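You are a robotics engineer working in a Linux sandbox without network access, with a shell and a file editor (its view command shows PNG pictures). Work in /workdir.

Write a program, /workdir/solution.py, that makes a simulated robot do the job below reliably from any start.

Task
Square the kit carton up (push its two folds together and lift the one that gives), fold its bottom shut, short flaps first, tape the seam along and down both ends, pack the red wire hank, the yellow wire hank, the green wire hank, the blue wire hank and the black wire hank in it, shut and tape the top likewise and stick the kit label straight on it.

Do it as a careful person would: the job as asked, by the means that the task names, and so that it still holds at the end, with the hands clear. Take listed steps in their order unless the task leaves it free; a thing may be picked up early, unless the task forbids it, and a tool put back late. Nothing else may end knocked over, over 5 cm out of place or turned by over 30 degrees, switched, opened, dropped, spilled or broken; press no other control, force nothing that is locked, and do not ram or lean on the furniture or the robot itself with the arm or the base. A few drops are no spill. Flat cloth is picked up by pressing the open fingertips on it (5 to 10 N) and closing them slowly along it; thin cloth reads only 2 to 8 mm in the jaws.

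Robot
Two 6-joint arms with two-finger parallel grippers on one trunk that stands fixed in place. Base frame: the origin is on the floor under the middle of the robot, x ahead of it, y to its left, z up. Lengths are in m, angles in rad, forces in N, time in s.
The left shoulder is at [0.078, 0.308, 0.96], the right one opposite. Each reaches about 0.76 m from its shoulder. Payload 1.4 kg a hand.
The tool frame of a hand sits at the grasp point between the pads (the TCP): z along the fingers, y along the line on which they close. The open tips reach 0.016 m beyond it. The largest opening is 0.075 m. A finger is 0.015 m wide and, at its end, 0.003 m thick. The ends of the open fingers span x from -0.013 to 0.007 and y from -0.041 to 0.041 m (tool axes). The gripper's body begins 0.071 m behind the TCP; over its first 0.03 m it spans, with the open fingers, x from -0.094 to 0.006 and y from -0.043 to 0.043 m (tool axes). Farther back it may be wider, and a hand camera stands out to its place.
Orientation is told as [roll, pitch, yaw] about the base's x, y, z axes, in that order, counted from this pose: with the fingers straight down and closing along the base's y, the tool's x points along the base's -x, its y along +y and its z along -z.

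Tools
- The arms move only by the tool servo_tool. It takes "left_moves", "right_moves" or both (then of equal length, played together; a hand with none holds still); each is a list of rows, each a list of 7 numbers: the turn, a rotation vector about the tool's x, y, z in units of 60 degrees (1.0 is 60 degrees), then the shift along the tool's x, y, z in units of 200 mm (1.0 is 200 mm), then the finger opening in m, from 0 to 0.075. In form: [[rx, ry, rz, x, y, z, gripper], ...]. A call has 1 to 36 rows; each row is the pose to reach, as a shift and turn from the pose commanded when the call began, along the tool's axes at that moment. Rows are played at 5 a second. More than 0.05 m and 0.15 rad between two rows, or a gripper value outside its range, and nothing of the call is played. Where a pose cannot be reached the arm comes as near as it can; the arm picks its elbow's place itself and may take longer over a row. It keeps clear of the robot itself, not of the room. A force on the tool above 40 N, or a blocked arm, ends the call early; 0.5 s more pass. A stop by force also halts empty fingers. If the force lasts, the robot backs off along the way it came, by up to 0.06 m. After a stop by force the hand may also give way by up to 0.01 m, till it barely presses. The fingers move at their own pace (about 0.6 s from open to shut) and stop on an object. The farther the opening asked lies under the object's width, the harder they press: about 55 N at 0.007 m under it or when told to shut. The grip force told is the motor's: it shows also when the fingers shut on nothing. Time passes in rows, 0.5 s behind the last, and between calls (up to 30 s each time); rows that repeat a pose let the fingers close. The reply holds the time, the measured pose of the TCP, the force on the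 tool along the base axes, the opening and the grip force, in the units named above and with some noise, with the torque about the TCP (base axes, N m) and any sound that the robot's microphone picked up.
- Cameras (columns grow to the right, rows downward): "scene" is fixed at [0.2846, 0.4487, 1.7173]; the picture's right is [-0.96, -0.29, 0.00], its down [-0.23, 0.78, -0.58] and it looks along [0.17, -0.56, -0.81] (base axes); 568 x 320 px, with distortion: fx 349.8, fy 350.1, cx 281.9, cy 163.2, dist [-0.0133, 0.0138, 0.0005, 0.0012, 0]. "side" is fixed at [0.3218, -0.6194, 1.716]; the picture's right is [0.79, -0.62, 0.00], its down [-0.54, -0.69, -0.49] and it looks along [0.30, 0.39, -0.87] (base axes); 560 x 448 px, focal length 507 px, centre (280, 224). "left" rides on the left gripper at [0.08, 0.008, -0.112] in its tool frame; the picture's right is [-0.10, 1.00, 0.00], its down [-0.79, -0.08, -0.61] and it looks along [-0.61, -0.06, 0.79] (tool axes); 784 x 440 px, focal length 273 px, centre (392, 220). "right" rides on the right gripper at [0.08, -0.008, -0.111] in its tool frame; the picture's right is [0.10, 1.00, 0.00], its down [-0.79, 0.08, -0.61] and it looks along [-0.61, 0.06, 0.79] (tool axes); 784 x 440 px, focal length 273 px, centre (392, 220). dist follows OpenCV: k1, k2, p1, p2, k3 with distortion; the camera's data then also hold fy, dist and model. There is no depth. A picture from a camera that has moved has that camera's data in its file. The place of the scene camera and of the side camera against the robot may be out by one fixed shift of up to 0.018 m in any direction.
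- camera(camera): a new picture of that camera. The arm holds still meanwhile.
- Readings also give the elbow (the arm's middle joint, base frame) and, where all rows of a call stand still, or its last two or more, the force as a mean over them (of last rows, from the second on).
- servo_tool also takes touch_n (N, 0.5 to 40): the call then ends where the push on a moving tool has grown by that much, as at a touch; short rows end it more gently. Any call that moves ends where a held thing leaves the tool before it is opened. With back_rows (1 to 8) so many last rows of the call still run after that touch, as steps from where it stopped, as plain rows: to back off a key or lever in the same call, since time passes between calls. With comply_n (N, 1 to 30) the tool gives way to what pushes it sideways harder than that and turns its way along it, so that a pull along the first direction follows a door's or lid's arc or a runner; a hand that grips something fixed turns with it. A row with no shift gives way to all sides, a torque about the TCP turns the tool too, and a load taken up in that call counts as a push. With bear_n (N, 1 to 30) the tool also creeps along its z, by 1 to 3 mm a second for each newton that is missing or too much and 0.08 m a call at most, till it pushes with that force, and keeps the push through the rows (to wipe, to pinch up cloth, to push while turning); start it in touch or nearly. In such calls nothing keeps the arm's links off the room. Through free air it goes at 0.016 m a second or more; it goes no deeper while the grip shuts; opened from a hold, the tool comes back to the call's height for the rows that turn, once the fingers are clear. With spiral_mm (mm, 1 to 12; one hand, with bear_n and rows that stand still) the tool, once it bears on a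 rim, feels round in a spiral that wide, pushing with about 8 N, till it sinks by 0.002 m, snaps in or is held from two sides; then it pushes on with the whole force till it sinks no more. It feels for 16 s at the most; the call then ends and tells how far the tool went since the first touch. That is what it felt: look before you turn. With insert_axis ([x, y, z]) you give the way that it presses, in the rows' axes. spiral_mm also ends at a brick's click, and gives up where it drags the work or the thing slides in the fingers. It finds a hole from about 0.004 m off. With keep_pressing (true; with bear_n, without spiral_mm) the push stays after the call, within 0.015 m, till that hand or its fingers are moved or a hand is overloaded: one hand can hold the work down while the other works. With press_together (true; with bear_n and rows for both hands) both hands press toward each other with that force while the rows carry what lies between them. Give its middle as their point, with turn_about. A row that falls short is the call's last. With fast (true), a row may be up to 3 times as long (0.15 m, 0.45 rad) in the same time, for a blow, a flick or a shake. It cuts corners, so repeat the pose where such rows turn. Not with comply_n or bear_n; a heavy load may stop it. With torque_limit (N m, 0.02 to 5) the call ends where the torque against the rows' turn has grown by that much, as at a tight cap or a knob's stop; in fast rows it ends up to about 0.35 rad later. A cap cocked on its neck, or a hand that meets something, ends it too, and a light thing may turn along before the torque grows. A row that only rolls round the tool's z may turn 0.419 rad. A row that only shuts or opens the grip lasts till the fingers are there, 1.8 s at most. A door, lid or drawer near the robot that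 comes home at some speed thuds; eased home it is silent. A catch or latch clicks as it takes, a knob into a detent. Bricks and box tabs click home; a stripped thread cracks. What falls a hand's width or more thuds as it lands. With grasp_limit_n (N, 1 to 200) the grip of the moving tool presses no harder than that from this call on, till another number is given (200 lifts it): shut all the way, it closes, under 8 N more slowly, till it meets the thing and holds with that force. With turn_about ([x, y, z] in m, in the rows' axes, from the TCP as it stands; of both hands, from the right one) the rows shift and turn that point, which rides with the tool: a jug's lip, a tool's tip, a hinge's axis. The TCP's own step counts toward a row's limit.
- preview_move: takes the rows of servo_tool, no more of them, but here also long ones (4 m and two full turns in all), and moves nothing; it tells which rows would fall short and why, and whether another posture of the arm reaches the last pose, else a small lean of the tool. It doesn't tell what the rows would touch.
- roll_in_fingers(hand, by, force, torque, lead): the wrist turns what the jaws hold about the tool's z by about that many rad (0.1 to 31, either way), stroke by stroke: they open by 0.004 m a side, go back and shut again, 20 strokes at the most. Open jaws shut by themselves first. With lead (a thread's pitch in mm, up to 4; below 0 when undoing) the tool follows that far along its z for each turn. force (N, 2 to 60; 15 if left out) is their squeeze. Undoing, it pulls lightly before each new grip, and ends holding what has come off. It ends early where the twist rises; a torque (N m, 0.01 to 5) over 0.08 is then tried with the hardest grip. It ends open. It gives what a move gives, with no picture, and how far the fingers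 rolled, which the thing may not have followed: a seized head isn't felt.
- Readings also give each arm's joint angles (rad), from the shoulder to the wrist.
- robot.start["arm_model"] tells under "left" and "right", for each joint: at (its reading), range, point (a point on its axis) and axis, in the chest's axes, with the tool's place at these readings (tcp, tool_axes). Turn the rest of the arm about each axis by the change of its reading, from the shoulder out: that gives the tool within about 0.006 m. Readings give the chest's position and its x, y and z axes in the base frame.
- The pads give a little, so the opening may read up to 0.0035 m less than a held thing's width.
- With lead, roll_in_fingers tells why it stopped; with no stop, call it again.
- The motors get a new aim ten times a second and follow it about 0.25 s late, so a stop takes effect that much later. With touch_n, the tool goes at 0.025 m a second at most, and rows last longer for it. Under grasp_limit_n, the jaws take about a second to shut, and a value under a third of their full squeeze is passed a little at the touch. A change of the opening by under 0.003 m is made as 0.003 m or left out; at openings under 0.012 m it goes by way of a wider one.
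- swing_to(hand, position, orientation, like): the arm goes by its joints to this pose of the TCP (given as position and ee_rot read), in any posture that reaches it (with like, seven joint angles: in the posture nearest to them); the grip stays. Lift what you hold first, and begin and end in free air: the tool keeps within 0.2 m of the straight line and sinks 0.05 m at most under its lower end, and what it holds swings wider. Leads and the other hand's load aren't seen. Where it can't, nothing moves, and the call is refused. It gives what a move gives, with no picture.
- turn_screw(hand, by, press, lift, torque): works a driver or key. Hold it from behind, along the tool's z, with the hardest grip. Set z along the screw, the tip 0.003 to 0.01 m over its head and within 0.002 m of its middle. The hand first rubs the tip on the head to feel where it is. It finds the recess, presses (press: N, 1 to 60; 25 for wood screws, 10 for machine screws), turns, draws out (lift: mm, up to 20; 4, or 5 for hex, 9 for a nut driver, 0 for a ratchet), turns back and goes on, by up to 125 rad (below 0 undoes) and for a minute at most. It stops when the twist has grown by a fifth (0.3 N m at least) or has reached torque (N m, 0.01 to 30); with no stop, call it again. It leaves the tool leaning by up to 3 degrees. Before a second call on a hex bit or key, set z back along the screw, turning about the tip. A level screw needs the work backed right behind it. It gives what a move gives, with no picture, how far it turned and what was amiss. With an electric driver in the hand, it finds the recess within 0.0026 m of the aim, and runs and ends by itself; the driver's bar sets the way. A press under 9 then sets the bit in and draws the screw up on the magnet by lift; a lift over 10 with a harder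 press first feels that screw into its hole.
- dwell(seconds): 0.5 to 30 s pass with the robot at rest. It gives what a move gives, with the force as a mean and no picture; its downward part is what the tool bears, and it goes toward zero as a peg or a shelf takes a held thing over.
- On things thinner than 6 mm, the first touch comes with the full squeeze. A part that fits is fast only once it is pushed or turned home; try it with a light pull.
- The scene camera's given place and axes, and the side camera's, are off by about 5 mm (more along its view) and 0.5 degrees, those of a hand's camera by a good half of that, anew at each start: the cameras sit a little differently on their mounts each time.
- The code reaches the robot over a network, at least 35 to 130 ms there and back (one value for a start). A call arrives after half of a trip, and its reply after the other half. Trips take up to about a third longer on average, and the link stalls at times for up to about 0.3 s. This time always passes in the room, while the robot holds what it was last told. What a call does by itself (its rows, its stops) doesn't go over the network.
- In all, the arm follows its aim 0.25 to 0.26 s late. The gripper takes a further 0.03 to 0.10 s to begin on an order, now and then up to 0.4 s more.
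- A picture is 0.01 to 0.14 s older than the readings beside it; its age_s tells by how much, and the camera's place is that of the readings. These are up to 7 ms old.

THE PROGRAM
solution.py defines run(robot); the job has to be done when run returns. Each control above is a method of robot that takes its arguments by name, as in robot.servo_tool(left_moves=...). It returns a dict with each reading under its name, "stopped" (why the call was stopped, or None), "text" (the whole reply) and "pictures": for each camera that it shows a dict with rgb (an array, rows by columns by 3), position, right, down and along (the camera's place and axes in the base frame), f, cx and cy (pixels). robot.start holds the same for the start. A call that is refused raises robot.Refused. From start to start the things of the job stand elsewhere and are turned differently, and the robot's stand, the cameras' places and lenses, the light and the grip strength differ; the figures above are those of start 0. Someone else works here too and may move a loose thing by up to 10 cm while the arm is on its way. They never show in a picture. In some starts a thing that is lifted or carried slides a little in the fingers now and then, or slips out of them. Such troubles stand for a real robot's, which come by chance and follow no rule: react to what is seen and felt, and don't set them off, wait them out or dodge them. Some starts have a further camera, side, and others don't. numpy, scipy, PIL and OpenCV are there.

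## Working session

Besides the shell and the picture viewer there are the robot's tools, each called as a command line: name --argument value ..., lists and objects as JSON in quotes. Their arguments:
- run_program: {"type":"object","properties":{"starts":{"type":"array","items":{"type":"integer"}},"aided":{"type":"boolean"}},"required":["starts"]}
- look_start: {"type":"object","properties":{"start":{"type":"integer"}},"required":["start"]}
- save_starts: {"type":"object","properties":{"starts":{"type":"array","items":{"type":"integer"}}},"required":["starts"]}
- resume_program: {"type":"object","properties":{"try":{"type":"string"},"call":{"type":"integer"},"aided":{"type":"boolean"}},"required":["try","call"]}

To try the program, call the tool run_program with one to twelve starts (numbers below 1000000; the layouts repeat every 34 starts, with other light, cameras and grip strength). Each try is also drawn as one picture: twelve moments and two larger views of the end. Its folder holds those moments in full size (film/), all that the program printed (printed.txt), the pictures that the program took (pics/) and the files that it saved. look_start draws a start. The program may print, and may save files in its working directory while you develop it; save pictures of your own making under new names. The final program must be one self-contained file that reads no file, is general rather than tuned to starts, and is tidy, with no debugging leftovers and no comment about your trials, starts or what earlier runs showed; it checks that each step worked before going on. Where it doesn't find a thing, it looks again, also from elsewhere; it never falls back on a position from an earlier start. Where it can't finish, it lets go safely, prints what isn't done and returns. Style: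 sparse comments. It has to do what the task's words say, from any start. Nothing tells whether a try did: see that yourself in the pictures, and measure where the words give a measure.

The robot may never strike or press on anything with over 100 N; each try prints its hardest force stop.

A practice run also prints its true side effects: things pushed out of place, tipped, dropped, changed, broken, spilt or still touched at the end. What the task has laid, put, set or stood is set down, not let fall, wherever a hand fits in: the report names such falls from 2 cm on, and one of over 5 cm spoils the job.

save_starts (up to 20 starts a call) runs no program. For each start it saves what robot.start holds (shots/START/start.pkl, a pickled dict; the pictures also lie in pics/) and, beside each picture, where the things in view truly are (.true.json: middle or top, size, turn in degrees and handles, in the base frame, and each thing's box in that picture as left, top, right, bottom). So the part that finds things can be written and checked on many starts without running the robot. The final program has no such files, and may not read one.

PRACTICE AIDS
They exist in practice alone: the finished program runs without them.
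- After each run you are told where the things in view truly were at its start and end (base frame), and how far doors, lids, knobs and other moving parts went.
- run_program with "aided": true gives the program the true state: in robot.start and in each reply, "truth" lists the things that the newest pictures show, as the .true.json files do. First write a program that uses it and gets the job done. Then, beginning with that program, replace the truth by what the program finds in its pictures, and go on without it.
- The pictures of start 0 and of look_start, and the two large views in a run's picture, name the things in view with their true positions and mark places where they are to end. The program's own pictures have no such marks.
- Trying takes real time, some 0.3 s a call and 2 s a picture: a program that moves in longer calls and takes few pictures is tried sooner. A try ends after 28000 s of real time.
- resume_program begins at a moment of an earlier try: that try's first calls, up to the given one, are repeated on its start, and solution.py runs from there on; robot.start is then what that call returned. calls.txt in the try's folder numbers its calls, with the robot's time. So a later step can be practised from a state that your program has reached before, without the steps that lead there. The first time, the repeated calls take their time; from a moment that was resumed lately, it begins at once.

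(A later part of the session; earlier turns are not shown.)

```bash
cd /workdir; sed -n 1,560p src/job.py
```

```text
from contextlib import suppress
from itertools import product
from see import *

TIP = vec(-0.003, 0, 0.016)
SAFE, THINNEST = 0.96, 0.012
ROLLER, GRIP = vec(0.105, -0.062, 0.028), vec(-0.095, -0.026, 0.026)
SLOTS = (-0.027, 0.038, 0.035), (-0.027, -0.038, 0.035), (0.03, 0.038, 0.035), (0.03, -0.038, 0.035), (0, 0.02, 0.052)
SURVEY = {'left': [(-0.5, 0.5, 1.1, 1.3, 0.1, -0.7), (0, 0.4, 1.6, 1.3, 0.7, 0.3), (-0.8, -0.2, 2.1, 0.5, -0.3, 0.8),
                   (-0.3, 0.6, 1.2, 1.2, 0.4, 1.5), (-0.8, 0.1, 1.8, 1.2, -0.4, 1.7)],
          'right': [(0.3, 0.6, 1.2, 1.3, -0.1, 0.2), (0.4, 0.1, 1.9, 1.1, 0.2, 1), (-0.4, -0.1, 2, 1.4, -0.8, 1.9),
                    (0.2, 0.5, 1.6, 1.2, -0.9, -0.1), (0.5, 0, 1.9, 0.4, 0.4, -1.1)]}


def tip(p, R, g=None, push=None, finger=0):
    """Waypoint with the fingertips' middle at p, or the tip of the finger on that side of the tool's y."""
    return p - R @ (TIP + finger * (g or 0) / 2 * Y), R, g, push


def tip_of(hand, finger=0):
    return hand.pos + hand.rot @ (TIP + finger * hand.opening / 2 * Y)


def hand_points(g):
    """Points on the fingers, the gripper's body and the camera, in tool axes."""
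    fingers = [(x, side * (g / 2 + 0.003 + 0.028 * k), 0.016 - 0.08 * k) for k in np.linspace(0, 1, 7) for side in (-1, 1)
               for x in np.linspace(0.006, -0.012 - 0.07 * k, 3)]
    body = [(x, y, z) for x in (-0.094, -0.044, 0.006) for y in (-0.043, 0, 0.043) for z in (-0.071, -0.1, -0.19)]
    camera = [(x, y, z) for x, z in ((0.035, -0.115), (0.065, -0.113), (0.097, -0.099), (0.112, -0.118)) for y in (-0.025, 0.025)]
    return np.array(fingers + body + camera)


def room(p, R, g, blocks):
    """How far the hand keeps from these blocks."""
    return clearance(p + hand_points(g) @ R.T, blocks).min()


def facing(toward, lean):
    """The hand leaning that way, its fingers closing across it."""
    return tool_axes(leaning(toward, lean), x=-toward)


def on_handle(lean=40):
    """The hand's axes in those of the tape gun."""
    return tool_axes(leaning(X, lean), y=Y)


def flat_at(middle, angle):
    return Carton('lying', middle, angle, walls=2, give=(0.5, 0.1, 0.1))


def at_wall(hand, middle, ahead, gap=0.0, squeeze=0.0):
    """Waypoint with the fingertips at the box's long wall on the hand's side."""
    inward = -hand.sign * cross(Z, ahead)
    return tip(middle - (WIDE / 2 + 0.004 + gap) * inward, tool_axes(leaning(inward, 44) + 0.35 * ahead, x=-ahead), 0, squeeze * inward)


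def at_folds(flat, g):
    """The left fingertips behind the low fold and the right ones, open by g, behind the raised one."""
    c, u, v = flat.origin, *flat.axes.T[:2]
    stop = tool_axes(leaning(u, 23) + 0.2 * v, y=-u) @ turn(Z, -0.1)
    ram = tool_axes(leaning(-u, 25) + 0.2 * v, y=-u) @ turn(Z, 0.1)
    return (c - 0.186 * u, stop, 0), (c + (0.186 + g / 2) * u + 0.003 * Z, ram, g)


def sheet(half, angle=0.0, count=11):
    """Points all over a level rectangle."""
    steps = np.linspace(-1, 1, count)
    return np.array([(a * half[0], b * half[1], 0) for a in steps for b in steps]) @ turn(Z, -angle)


def short_of(value, wanted):
    return np.maximum(wanted - value, 0)


def range_from(hand, p):
    return np.linalg.norm((p - hand.arm.base)[..., :2], axis=-1)


def seam_at(hand, p, upright):
    """The seam's direction along which that hand can work the gun at p."""
    return turn(Z, -rad(15 if upright else 24)) @ hand.arm.outward(p)


def roller_drift(along):
    """How far the gun's weight carries the roller aside from where the arm reads it."""
    return 0.03 * (0.05 - along)


class Job:
    def __init__(self, rig):
        self.rig, self.eyes = rig, Eyes(rig)
        self.left, self.right = self.hands = rig.hands
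        self.opening_place = self.bench = self.berth = self.spot = None
        self.gun_rest = self.gun_hand = self.to_roller = self.hold = None
        self.gun_fell, self.trim = False, 0

    def home(self, hand):
        return vec(0.3, 0.3 * hand.sign, 1.0), DOWN, None

    def gaze(self, hand, p, distance=0.27):
        """Waypoint from which the hand's camera has p in plain view."""
        for lean in (35, 25, 15, 5, -5, -15):
            R = facing(hand.arm.outward(p), lean)
            if room(p - distance * R[:, 2], R, 0, TRUNK) > 0.025:
                break
        return p - distance * R[:, 2], R, 0

    def fly(self, goals, height=SAFE):
        """Rise to that height, then go to the goals."""
        self.rig.travel({h: [(at_height(h.p, max(h.p[2], height)), None, None), goal] for h, goal in goals.items()})

    def over(self, hand, p, R, g, height):
        self.fly({hand: (at_height(p, height), R, g)}, height)

    def overlook(self, p, distance):
        self.fly({h: self.gaze(h, at_height(p, TABLE + 0.08) + 0.07 * h.sign * Y, distance) for h in self.hands})

    def locate(self, *shapes, turns=(0,)):
        """Fit the carton in the first of these shapes. If that fails, seek it from farther off and return False."""
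        shapes = shapes or [self.eyes.carton]
        if self.eyes.see_carton(shapes[0], turns):
            return True
        for p, distance in ((shapes[0].origin, 0.3), (self.bench, 0.34)):
            self.overlook(p, distance)
            if self.eyes.find_carton(shapes):
                return False
        raise Failed('the carton is not to be seen as it should be')

    def confirm(self, goals, height=SAFE, tol=0.02):
        """Go to the goals and look: True if the carton is where it was thought to be."""
        before = self.eyes.carton
        self.fly(goals, height)
        at_once = self.locate()
        if before.gap(self.eyes.carton) > tol:
            return False
        if not at_once:
            self.fly(goals, height)
        return True

    def survey(self):
        rig, eyes = self.rig, self.eyes
        shots = [(name, picture, 0) for name, picture in rig.robot.start['pictures'].items()]
        for aside in (0, 0.15, -0.15):
            for k in range(5):
                rig.travel({h: [(*h.arm.tcp(SURVEY[h.side][k] + aside * np.eye(6)[0]), 0)] for h in self.hands}, hold=2)
                shots += [eyes.shoot(side) for side in SIDES]
            rig.travel({h: [self.home(h)] for h in self.hands})
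            if eyes.survey(shots + [eyes.shoot(name) for name in eyes.fixed]):
                return
            shots = []
        raise Failed('carton, tape gun and label are not all to be seen')

    def best_place(self, wish, outline, limits=lambda p: 0):
        """The place p near wish where outline(p) keeps clear of gun, feeder and leaflet, and the limits are least passed."""
        places = GRID[::2, ::2][near(wish, 0.18)[::2, ::2]] + TABLE * Z
        free = clearance(np.array([outline(p) for p in places]), self.eyes.fixtures()).min(1)
        lacks = short_of(free, 0.015) + limits(places)
        return places[np.argmin(np.linalg.norm((places - wish)[:, :2], axis=1) + 8 * lacks)]

    def plan(self):
        """Choose where to open the carton, to stand it up (bench), to fill it (berth) and to tape it (spot)."""
        front, L, R = max(self.eyes.front, 0.23), self.left, self.right
        hands = np.vstack([p + (hand_points(g) - TIP) @ rot.T for p, rot, g in at_folds(flat_at(0 * X, -np.pi / 2), 0.011)]) - TABLE * Z
        flat = np.vstack([sheet((0.115, 0.17)), hands[hands[:, 2] < 0.1], sheet((0.115, 0.03)) + 0.22 * Y + 0.06 * Z])
        self.opening_place = self.best_place(vec(0.45, -0.23, 0), lambda p: p + flat,
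                                             lambda p: short_of(p[:, 0], front + 0.09) + short_of(p[:, 1], -0.28))
        box = np.array([r * az(a * np.pi / 16) for a in range(32) for r in (0.05, 0.125)])
        self.bench = self.best_place(vec(0.4, -0.13, 0), lambda p: p + box, lambda p: short_of(p[:, 0], front + 0.1))
        self.berth = self.best_place(vec(0.41, -0.1, 0), lambda p: p + box,
                                     lambda p: short_of(p[:, 0], front + 0.1) + short_of(0.55, range_from(L, p)) / 4)
        taped = np.vstack([sheet((0.11, 0.08)), sheet((0.04, 0.03)) + 0.135 * X])
        self.spot = self.best_place(vec(0.46, -0.14, 0), lambda p: p + taped @ turn(Z, -heading(seam_at(R, p, True))), lambda p: (
            short_of(p[:, 0], front + 0.1) + short_of(p[:, 0], 0.45) / 3 + short_of(-0.07, p[:, 1]) + 0.8 * np.abs(range_from(R, p) - 0.442)))
        print('plan', self.opening_place, self.bench, self.berth, self.spot)

    def work_area(self):
        flat = self.eyes.carton
        turning = wrap(-np.pi / 2 - flat.state[2])
        swept = [block(flat.origin + k * (self.opening_place - flat.origin), SAFE, az(flat.state[2] + k * turning), (0.175, 0.12))
                 for k in np.linspace(0, 1, 6)]
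        return swept + [block(self.opening_place + 0.02 * Y, SAFE, X, (0.125, 0.19))] + [
            block(p, SAFE, radius=0.125) for p in (self.bench, self.berth, self.spot)]

    def hank_grip(self, hand, p, blocks):
        """The hand's pose across a hank at p that keeps clearest of the blocks; None if out of reach."""
        options = []
        for lean, angle in product((-24, -12, 0, 12, 24, 36, 44), rad(np.arange(-105, 106, 15))):
            toward = turn(Z, angle) @ hand.arm.outward(p)
            at, R = tip(at_height(p, TABLE + 0.005 + 0.00013 * abs(lean)) + 0.0001 * lean * toward, facing(toward, lean))[:2]
            if min(hand.arm.ik(at + up * Z, R)[1] for up in (0, 0.08)) > 0.04:
                free = min(room(at, R, OPEN, blocks), room(at, R, 0.035, blocks), 2 * room(at, R, OPEN, TRUNK) - 0.02, 0.025)
                options.append((free - 0.003 * abs(angle) - 0.0002 * abs(lean) - 0.003 * (lean < 0), at, R))
        return max(options, key=lambda o: o[0])[1:] if options else None

    def find_hank(self, colour, hand):
        """Look for it from where the hand is; then from elsewhere, which gives False."""
        eyes = self.eyes
        if eyes.see_hank(colour, [hand.side]):
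            return True
        for left, right in (((0.45, 0.25), (0.5, -0.1)), ((0.6, 0.1), (0.6, -0.25)), ((0.35, 0.05), (0.4, -0.35))):
            if eyes.see_hank(colour, eyes.fix):
                return False
            self.fly({h: self.gaze(h, at_height(p, TABLE), 0.32) for h, p in zip(self.hands, (left, right))})
        if eyes.see_hank(colour, eyes.fix):
            return False
        raise Failed(f'the {colour} hank is not to be seen')

    def draw_in(self, hand, colour, height):
        """Drag a hank that lies too far off for a grip nearer under a fingertip."""
        p, out = at_height(self.eyes.hanks[colour], TABLE + 0.024), hand.arm.outward(self.eyes.hanks[colour])
        R = tool_axes(leaning(out, 54), x=hand.sign * cross(Z, out))
        self.over(hand, *tip(p - 0.06 * out, R, 0)[:3], height)
        self.land({hand: (p + 0.01 * out, R, 0)})
        self.rig.move({hand: [tip(p - back * out - 0.006 * Z, R, 0, -2 * Z) for back in (-0.006, 0.08)]}, step=0.01)
        self.rig.go(hand, hand.p + 0.06 * Z)
        self.fly({hand: self.gaze(hand, p - 0.05 * out, 0.22)}, height)
        self.find_hank(colour, hand)

    def take_hank(self, colour, height):
        """Grip it, with the left hand if that reaches it; gives the hand."""
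        rig, eyes, (L, R) = self.rig, self.eyes, self.hands
        end = []
        for _ in range(10):
            seen = eyes.hanks[colour]
            hand, other = (L, R) if range_from(L, seen) < max(0.62, range_from(R, seen)) else (R, L)
            if other.p[2] < height or norm((other.p - seen) * LEVEL) < 0.3 and other.p[1] * other.sign < 0.17:
                self.fly({other: self.home(other)}, height)
            grip = self.hank_grip(hand, seen, eyes.blocks(colour) + end)
            if not grip:
                self.draw_in(hand, colour, height)
                continue
            p, rot = grip
            self.over(hand, p, rot, OPEN, height)
            rig.go(hand, p + 0.07 * Z)
            rig.settle(hand)
            if not self.find_hank(colour, hand) or norm(eyes.hanks[colour] - seen) > 0.02:
                continue
            print('hank moved', eyes.hanks[colour] - seen)
            p = p + (eyes.hanks[colour] - seen) * LEVEL
            if not end:
                end = eyes.views[hand.side].wire_end(colour, eyes.hanks[colour])
                print('end', end, room(p, rot, OPEN, end))
                if room(p, rot, OPEN, end) < 0.016:
                    continue
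            rig.go(hand, p + 0.03 * Z, step=0.02)
            rig.settle(hand)
            rig.go(hand, p, step=0.012)
            rig.go(hand, g=0, hold=3)
            if hand.opening > THINNEST:
                rig.go(hand, p + 0.04 * Z)
                if hand.opening > THINNEST:
                    return hand
                rig.go(hand, p + 0.01 * Z)
            rig.go(hand, g=OPEN, hold=2)
            rig.go(hand, p + 0.07 * Z)
            self.find_hank(colour, hand)
            end = []
        raise Failed(f'the {colour} hank cannot be gripped')

    def parking_place(self, hand, colour, area):
        eyes, L = self.eyes, self.left
        places = GRID[::2, ::2].reshape(-1, 3) + HANK_Z * Z
        x, y = places.T[:2]
        lacks = (short_of(clearance(places, area), 0.04) + short_of(x, max(eyes.front + 0.04, 0.29)) + short_of(eyes.side - 0.04, y)
                 + short_of(0.6, range_from(hand, places)) + short_of(0.6, range_from(L, places)) + short_of(range_from(L, places), 0.25))
        crowding = short_of(clearance(places, eyes.blocks(colour)), 0.065)
        return places[np.argmin(30 * lacks + 10 * crowding + np.linalg.norm(places - eyes.hanks[colour], axis=1) + 2 * short_of(0.45, range_from(L, places)))]

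    def park(self, hand, colour, area, height):
        """Set the held hank down outside the area, near the left hand. True if it lies there."""
        rig, eyes = self.rig, self.eyes
        place = self.parking_place(hand, colour, area)
        p, R = self.hank_grip(hand, place, eyes.blocks(colour))
        if hand is self.right:
            self.fly({self.left: self.home(self.left)}, height)
        self.over(hand, p, R, None, height)
        rig.go(hand, p + 0.03 * Z)
        rig.settle(hand)
        rig.go(hand, p + 0.002 * Z, step=0.012)
        rig.go(hand, g=OPEN, hold=2)
        rig.go(hand, p + 0.07 * Z)
        eyes.hanks[colour] = place
        self.find_hank(colour, hand)
        print('parked', colour, place, eyes.hanks[colour])
        return norm(eyes.hanks[colour] - place) < 0.03

    def clear_hanks(self):
        """Lay the hanks that are in the carton's way, or far off, where the left hand has them near."""
        hanks, area = self.eyes.hanks, self.work_area()
        for colour in set(COLOURS) - set(hanks):
            self.find_hank(colour, self.left)
        for colour in sorted(COLOURS, key=lambda c: -hanks[c][1]):
            for _ in range(4):
                if clearance(hanks[colour], area) > 0.03 and range_from(self.left, hanks[colour]) < 0.62:
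                    break
                if self.park(self.take_hank(colour, 0.87), colour, area, 0.87):
< truncated lines 298-306 >
....left, self.right
        start, angle = eyes.carton.origin, eyes.carton.state[2]
        turning = wrap(-np.pi / 2 - angle)
        hands = self.hands if range_from(L, start + 0.085 * Y) < 0.65 else [R]
        share = rad(50) / max(abs(turning), rad(50)) if len(hands) > 1 else 0
        turning *= share
        swept = {k: sheet((0.17, 0.115), angle + k * turning) for k in (0.4, 0.7, 1)}
        end = self.opening_place if share == 1 else self.best_place(
            self.opening_place, lambda p: np.vstack([start + k * (p - start) + points for k, points in swept.items()]))

        def touch(hand, k, up=0.0):
            p = start + k * (end - start) + (0.008 + up) * Z + 0.09 * (len(hands) - 1) * hand.sign * az(np.pi / 2 + (k - 0.5) * turning)
            return p, facing(turn(Z, -hand.sign * skew[hand]) @ hand.arm.outward(p), 40), 0
        skew = {h: 0 for h in hands}
        for h in hands:
            while skew[h] < 1.2 and min(room(*tip(*touch(h, k))[:3], TRUNK) for k in (0, 0.6, 1.2)) < 0.025:
                skew[h] += 0.2
        if not self.confirm({h: tip(*touch(h, 0, 0.1)) for h in hands}, 0.9):
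            return
        self.land({h: touch(h, 0) for h in hands})
        beyond = {h: 0.1 + 0.011 / max(norm(touch(h, 1)[0] - touch(h, 0)[0]), 0.01) for h in hands}
        rig.move({h: [tip(*touch(h, k), -8 * Z) for k in np.linspace(0, 1 + beyond[h], 7)] for h in hands}, step=0.012, hold=2)
        rig.move({h: [(h.p + 0.03 * Z, None, None)] for h in hands}, step=0.015)
        rig.travel({h: [self.gaze(h, end + 0.06 * h.sign * Y)] for h in hands})
        self.locate(flat_at(end, angle + turning), turns=rad([0, -25, 25]))

    def land(self, goals):
        """Lower the fingertips till they bear on what lies at about these points."""
        self.rig.move({h: [tip(p + 0.02 * Z, R, g)] for h, (p, R, g) in goals.items()})
        depth = {h: 0.002 for h in goals}
        while depth:
            self.rig.move({h: [tip(goals[h][0] - d * Z, *goals[h][1:])] for h, d in depth.items()}, step=0.004)
            depth = {h: d + 0.005 for h, d in depth.items() if h.pos[2] - h.p[2] < 0.006 and d < 0.014}

    def square_up(self):
        gaps = [0.011, 0.014, 0.011, 0.008, 0.016, 0.005]
        for _ in range(25):
            if not self.flat_in_place():
                self.slide_flat()
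            elif self.confirm(dict(zip(self.hands, [tip(p + 0.1 * Z, R, g) for p, R, g in at_folds(self.eyes.carton, gaps[0])])), 0.85, 0.007):
                if self.squeeze_open(gaps.pop(0)):
                    return
                self.locate()
                if not gaps:
                    break
        raise Failed('the carton does not open')

    def squeeze_open(self, g):
        """Push the folds together and lift the raised one. The rear finger on the table sets the height of the other."""
        rig, L, R, (u, v) = self.rig, self.left, self.right, self.eyes.carton.axes.T[:2]
        (a, stop, _), (b, ram, _) = at_folds(self.eyes.carton, g)
        steep = turn(v, rad(20)) @ stop
        self.land({L: (a, steep, 0), R: (b, ram, g)})
        fold, r0 = tip_of(L), R.pos

        def span():
            return (tip_of(R, 1) - tip_of(L)) @ u
        for _ in range(8):
            before = span()
            fold = fold + u * ((tip_of(L) - fold) @ u + np.clip(before - 0.335, 0.006, 0.02))
            rig.move({L: [tip(fold, steep, 0, 4 * u - 3 * Z)], R: [(r0, ram, g, -4 * Z)]}, step=0.008)
            if before - span() < 0.003 and span() < 0.348:
                break
        l0, r0, corner = tip(at_height(tip_of(L), fold[2]), stop)[0], at_height(R.pos, r0[2]), tip_of(R, 1)

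        def anchor(force):
            return l0, stop, 0, min(force, 18) * u - 6 * Z

        def lift(angle, force):
            return r0 + WIDE * (np.cos(rad(angle)) * u + np.sin(rad(angle)) * Z - u), ram, g, -force * u
        rig.move({L: [anchor(2), anchor(8)], R: [(r0, ram, g, -4 * Z), (r0, ram, g, -8 * u - 4 * Z)]}, swing=0.06)
        flat = span()
        for force, angle in ((15, 0), (20, 2), (21, 6), (20, 10), (14, 18), (8, 27)):
            rig.move({L: [anchor(force)], R: [lift(angle, force)]})
            print('span', flat, span())
            if span() < flat - 0.016 and angle < 3:
                break
        if angle > 20 and span() < flat - 0.011:
            rig.move({L: [anchor(2)] * 7, R: [lift(40, 4)] + [lift(a, 1) for a in (55, 70, 85, 70, 55, 42)]})
            self.break_creases(u, corner - WIDE * u, l0 + stop @ TIP, stop)
            return True
        rig.move({L: [anchor(5), anchor(0)], R: [lift(min(angle, 5), 5), lift(0, 0)]}, step=0.015)
        rig.move({L: [(l0 - 0.008 * u + 0.01 * Z, stop, 0), (l0 - 0.015 * u + 0.1 * Z, stop, 0)],
                  R: [(r0 + 0.012 * u + 0.004 * Z, ram, g), (r0 + 0.025 * u + 0.1 * Z, ram, g)]}, step=0.015)
        return False

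    def break_creases(self, u, hinge, fold, stop):
        """Lay the tube over the other way, so that it springs back to square."""
        rig, L, R = self.rig, self.left, self.right
        v = cross(Z, u)

        def cap(angle, back=0.044, up=0.0, lean=30, push=None):
            corner = at_height(hinge, TABLE + 2 * BOARD) + WIDE * (np.cos(rad(angle)) * u + np.sin(rad(angle)) * Z)
            return tip(corner - back * u + up * Z, tool_axes(leaning(-u, lean) + 0.2 * v, y=-u), 0.05, push, 1)
        stop = turn(v, -rad(14)) @ stop
        rig.move({L: [tip(fold, stop, 0, -5 * Z)], R: [(R.p + 0.03 * u, None, None), cap(40, -0.01, 0.04), cap(40, 0.006, 0.035)]})
        rig.settle(R)
        rig.move({R: [cap(28, 0.02)]}, step=0.02)
        rig.move({R: [cap(32, 0.055), cap(42, 0.058), cap(55, 0.056), cap(70, 0.052), cap(85, 0.046, push=-2 * u),
                      cap(97, push=-2 * u - 5 * Z), cap(99, push=-13 * Z)]}, step=0.02)
        rig.move({L: [tip(fold - back * u + up * Z, stop) for back, up in ((0.02, 0.015), (0.1, 0.16), (0.2, 0.2))]})
        rig.move({R: [cap(a, lean=lean, push=-f * Z) for a, lean, f in ((110, 25, 9), (120, 15, 6), (130, 3, 3), (138, 3, 3))]}, step=0.02)
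        rig.call('dwell', seconds=8)
        rig.move({R: [cap(a, lean=3, push=-3 * Z) for a in (130, 115, 100, 93)] + [cap(90, up=0.05, lean=3)]}, step=0.02)
        self.eyes.carton = Carton('lying', hinge - LONG / 2 * u, heading(u), give=(15, 3, 3))

    def stand_up(self):
        """Take the lying tube by its upper near flap and set it down on its other end."""
        rig, R = self.rig, self.right
        rig.move({R: [(R.p + 0.05 * Z, None, None)]})
        self.locate()
        for _ in range(5):
            tube = self.eyes.carton
            if tube.rest == 'inverted':
                return
            u = tube.along(-Y)
            v = cross(Z, u)

            def pitch(angle):
                return turn(u, -rad(angle)) @ tool_axes(v, x=u)
            back = -0.05 * pitch(30)[:, 2]
            for aside in (0.02, 0, -0.02, -0.04, -0.06):
                grip = tube.origin + aside * u + WIDE / 2 * np.cos(tube.state[3]) * tube.axes[:, 0] - 0.1 * v + 0.158 * Z
                if min(room(grip + back + up * Z, pitch(angle), 0.05, TRUNK) for up, angle in ((0, 30), (0.08, 60))) > 0.012:
                    break
            if not self.confirm({R: (grip + back + 0.08 * Z, pitch(60), 0.05)}):
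                continue
            rig.go(R, grip + back, pitch(30))
            rig.settle(R)
            rig.go(R, grip)
            rig.go(R, g=0, hold=4)
            top = self.bench + vec(0.07, -aside, 0.22)
            hang = turn(Z, -heading(v)) @ pitch(90)
            rig.move({R: [(grip + 0.06 * Z, pitch(45), 0), (top + vec(-0.09, 0, 0.06), hang, 0)]}, hold=2)
            rig.move({R: [(top + vec(-0.035, 0, 0.025), hang, 0), (top, hang, 0)]}, step=0.01)
            rig.go(R, g=0.04, hold=3)
            rig.go(R, top + 0.08 * Z)
            self.locate(Carton('inverted', self.bench, -np.pi / 2), tube)
        raise Failed('the carton cannot be stood up')

    def hinge_height(self):
        return TABLE + HIGH + (FLAP - 0.003 if self.eyes.carton.rest == 'inverted' else 0)

    def finger_on_flap(self, hand, c, across, half, angle, force=0.0, out=0.0, up=0.0):
        inward = -hand.sign * across
        along = Z * np.cos(rad(angle)) + inward * np.sin(rad(angle))
        normal = inward * np.cos(rad(angle)) - Z * np.sin(rad(angle))
        ahead = cross(across, Z)
        R = tool_axes(leaning(inward, np.interp(angle, (93, 120, 153), (32, 18, 6))) + 0.28 * ahead, x=-ahead)
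        p = c - (half + out) * inward + 0.054 * along - 0.005 * normal + up * Z
        if range_from(hand, p) > 0.55:
            R = hand.arm.eased(tip(p, R)[0], R, spare=0.15)
        return tip(p, R, 0, force * normal)

    def way_round(self, start, end):
        """Poses (x, y, heading) from start to end in which the box keeps clear of all else."""
        blocks, options = self.eyes.fixtures() + self.eyes.hank_blocks(), []
        for shift, share in product(sheet((0.08, 0.08), count=5), (0.5, 0, 1)):
            via = start + (end - start) * (0.5, 0.5, share) + shift
            way = np.vstack([np.linspace(start, via, 6), np.linspace(via, end, 6)[1:]])
            free = clearance(np.array([at_height(pose, TABLE) + sheet((0.1, 0.07), pose[2], 9) for pose in way]), blocks).min(1)
            lacks = (short_of(free.min(), min(0.03, free[0], free[-1])) + short_of(via[0], min(self.eyes.front + 0.1, start[0], end[0]))
                     + short_of(0.52, range_from(self.right, via)) * (norm(shift) > 0))
            options.append((10 * lacks + norm(shift) + 0.02 * abs(share - 0.5), way[1:]))
        return min(options, key=lambda o: o[0])[1]

    def shove_box(self, place, seam):
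        """Slide the box between two fingertips, as its long flaps lie too low for a grip."""
        rig, (c, ahead, _) = self.rig, self.lid()
        if not self.confirm({h: at_wall(h, c + 0.08 * Z, ahead, 0.06) for h in self.hands}):
            return
        c, ahead, _ = self.lid()
        turning = wrap(heading(seam) - heading(ahead), np.pi)
        start, end, turned = c - 0.03 * Z, at_height(place, c[2] - 0.03), turn(Z, turning) @ ahead
        rig.move({h: [at_wall(h, start, ahead, 0.02)] for h in self.hands})
        rig.settle(*self.hands)
        rig.move({h: [at_wall(h, start, ahead), at_wall(h, start, ahead, 0, 5), at_wall(h, end, turned, 0, 5)] for h in self.hands}, step=0.006, hold=2)
        rig.move({h: [at_wall(h, end, turned, 0, 1), at_wall(h, end, turned, 0.025), at_wall(h, end + 0.11 * Z, turned, 0.06)] for h in self.hands}, step=0.015)
        self.eyes.carton.state[:3] = *place[:2], self.eyes.carton.state[2] + turning
        self.locate()

    def carry_box(self, place, seam, exactly=False):
        """Carry the open box by a long flap till it stands at that place, its seam that way."""
        rig, eyes, L, R = self.rig, self.eyes, self.left, self.right

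        def on_flap(middle, along, up=0.0, g=None):
            bent = turn(along, -eyes.carton.bend(cross(eyes.carton.along(seam + az(rad(70))), Z)))
            return at_height(middle, self.hinge_height() + up) + (WIDE / 2 + 0.002) * cross(along, Z) + 0.056 * bent @ Z, bent @ facing(along, 20), g

        def as_found(*args):
            return on_flap(eyes.carton.origin, eyes.carton.along(seam + az(rad(70))), *args)
        for _ in range(7):
            way = place - eyes.carton.origin
            off = norm(way), abs(wrap(eyes.carton.state[2] - heading(seam), np.pi))
            if np.less(off, (0.014, 0.08) if exactly else (0.035, 0.28)).all():
                return
            if eyes.carton.state[[5, 7]].max() > rad(25):
                self.shove_box(place, seam)
                continue
            if not self.confirm({L: (vec(0.36, 0.15, 1.02), None, None), R: as_found(0.06, 0.05)}, self.hinge_height() + 0.11):
                continue
            rig.move({R: [as_found(0.04), as_found()]})
            rig.go(R, g=0, hold=4)
            start = np.r_[eyes.carton.origin[:2], heading(seam) + wrap(heading(eyes.carton.along(seam + az(rad(70)))) - heading(seam))]
            poses = self.way_round(start, np.r_[(place + 0.005 * unit(way))[:2], heading(seam)])
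            rig.move({R: [as_found(0.008)] + [on_flap(pose, az(pose[2]), 0.008) for pose in poses]})
            rig.settle(R)
            rig.go(R, R.p - 0.008 * Z)
            rig.go(R, g=0.04, hold=3)
            rig.go(R, R.p + 0.06 * Z)
            eyes.carton.state[:3] = *place[:2], heading(seam)
            self.locate()
        raise Failed('the box cannot be set in its place')

    def fold_pair(self, long, most, place, seam):
        """Fold two opposite flaps in, one with each hand."""
        rig, eyes = self.rig, self.eyes

        def across():
            return cross(Z, eyes.carton.along()) if long else eyes.carton.along(Y)

        def on(hand, *args, **more):
            c = at_height(eyes.carton.origin, self.hinge_height() + BOARD * long)
            return self.finger_on_flap(hand, c, across(), (WIDE if long else LONG) / 2, *args, **more)
        for _ in range(4):
            self.carry_box(place, seam, exactly=long)
            if self.confirm({h: on(h, 0, out=0.04, up=0.08) for h in self.hands}, self.hinge_height() + 0.12):
                break
        rig.move({h: [on(h, 0, out=0.03, up=0.07)] for h in self.hands})
        left_to_do = self.hands
        for _ in range(4):
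            rest = {h: np.degrees(eyes.carton.bend(h.sign * across())) for h in left_to_do}
            going = [h for h in left_to_do if rest[h] > max(rest.values()) - 25]
            rig.move({h: [on(h, 0, out=0.02), on(h, max(rest[h] - 10, 0), out=0.02)] for h in going})
            rig.settle(*going)
            for sweep in np.linspace(1 / 16, 1, 16).reshape(4, 4):
                if going:
                    rig.move({h: [on(h, rest[h] + k * (most - rest[h]), min(k * most / 3, 7.5 if long else 5)) for k in sweep]
                              for h in going}, step=0.012)
                    stalled = [h for h in going if max((h.p - h.pos) @ unit(h.push[:3]), h.pos[2] - h.p[2]) > 0.022]
                    going = [h for h in going if h not in stalled]
                    if stalled:
                        rig.move({h: [on(h, 0, out=0.02, up=0.01)] for h in stalled}, step=0.015)
            left_to_do = [h for h in left_to_do if h not in going]
            if not left_to_do:
                return on
            for h in going:
                eyes.carton.state[eyes.carton.flap(h.sign * across())] = rad(most)
            eyes.see_carton(eyes.carton)
        rig.move({h: [on(h, 0, out=0.02, up=0.02), on(h, 0, out=0.04, up=0.08)] for h in self.hands}, step=0.015)

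    def fold_short(self):
        """Fold the short flaps so far in that they spring back to level."""
        rig, eyes = self.rig, self.eyes
        place, seam = (self.berth, -self.left.arm.outward(self.berth)) if eyes.carton.sealed else (self.bench, Y)
```

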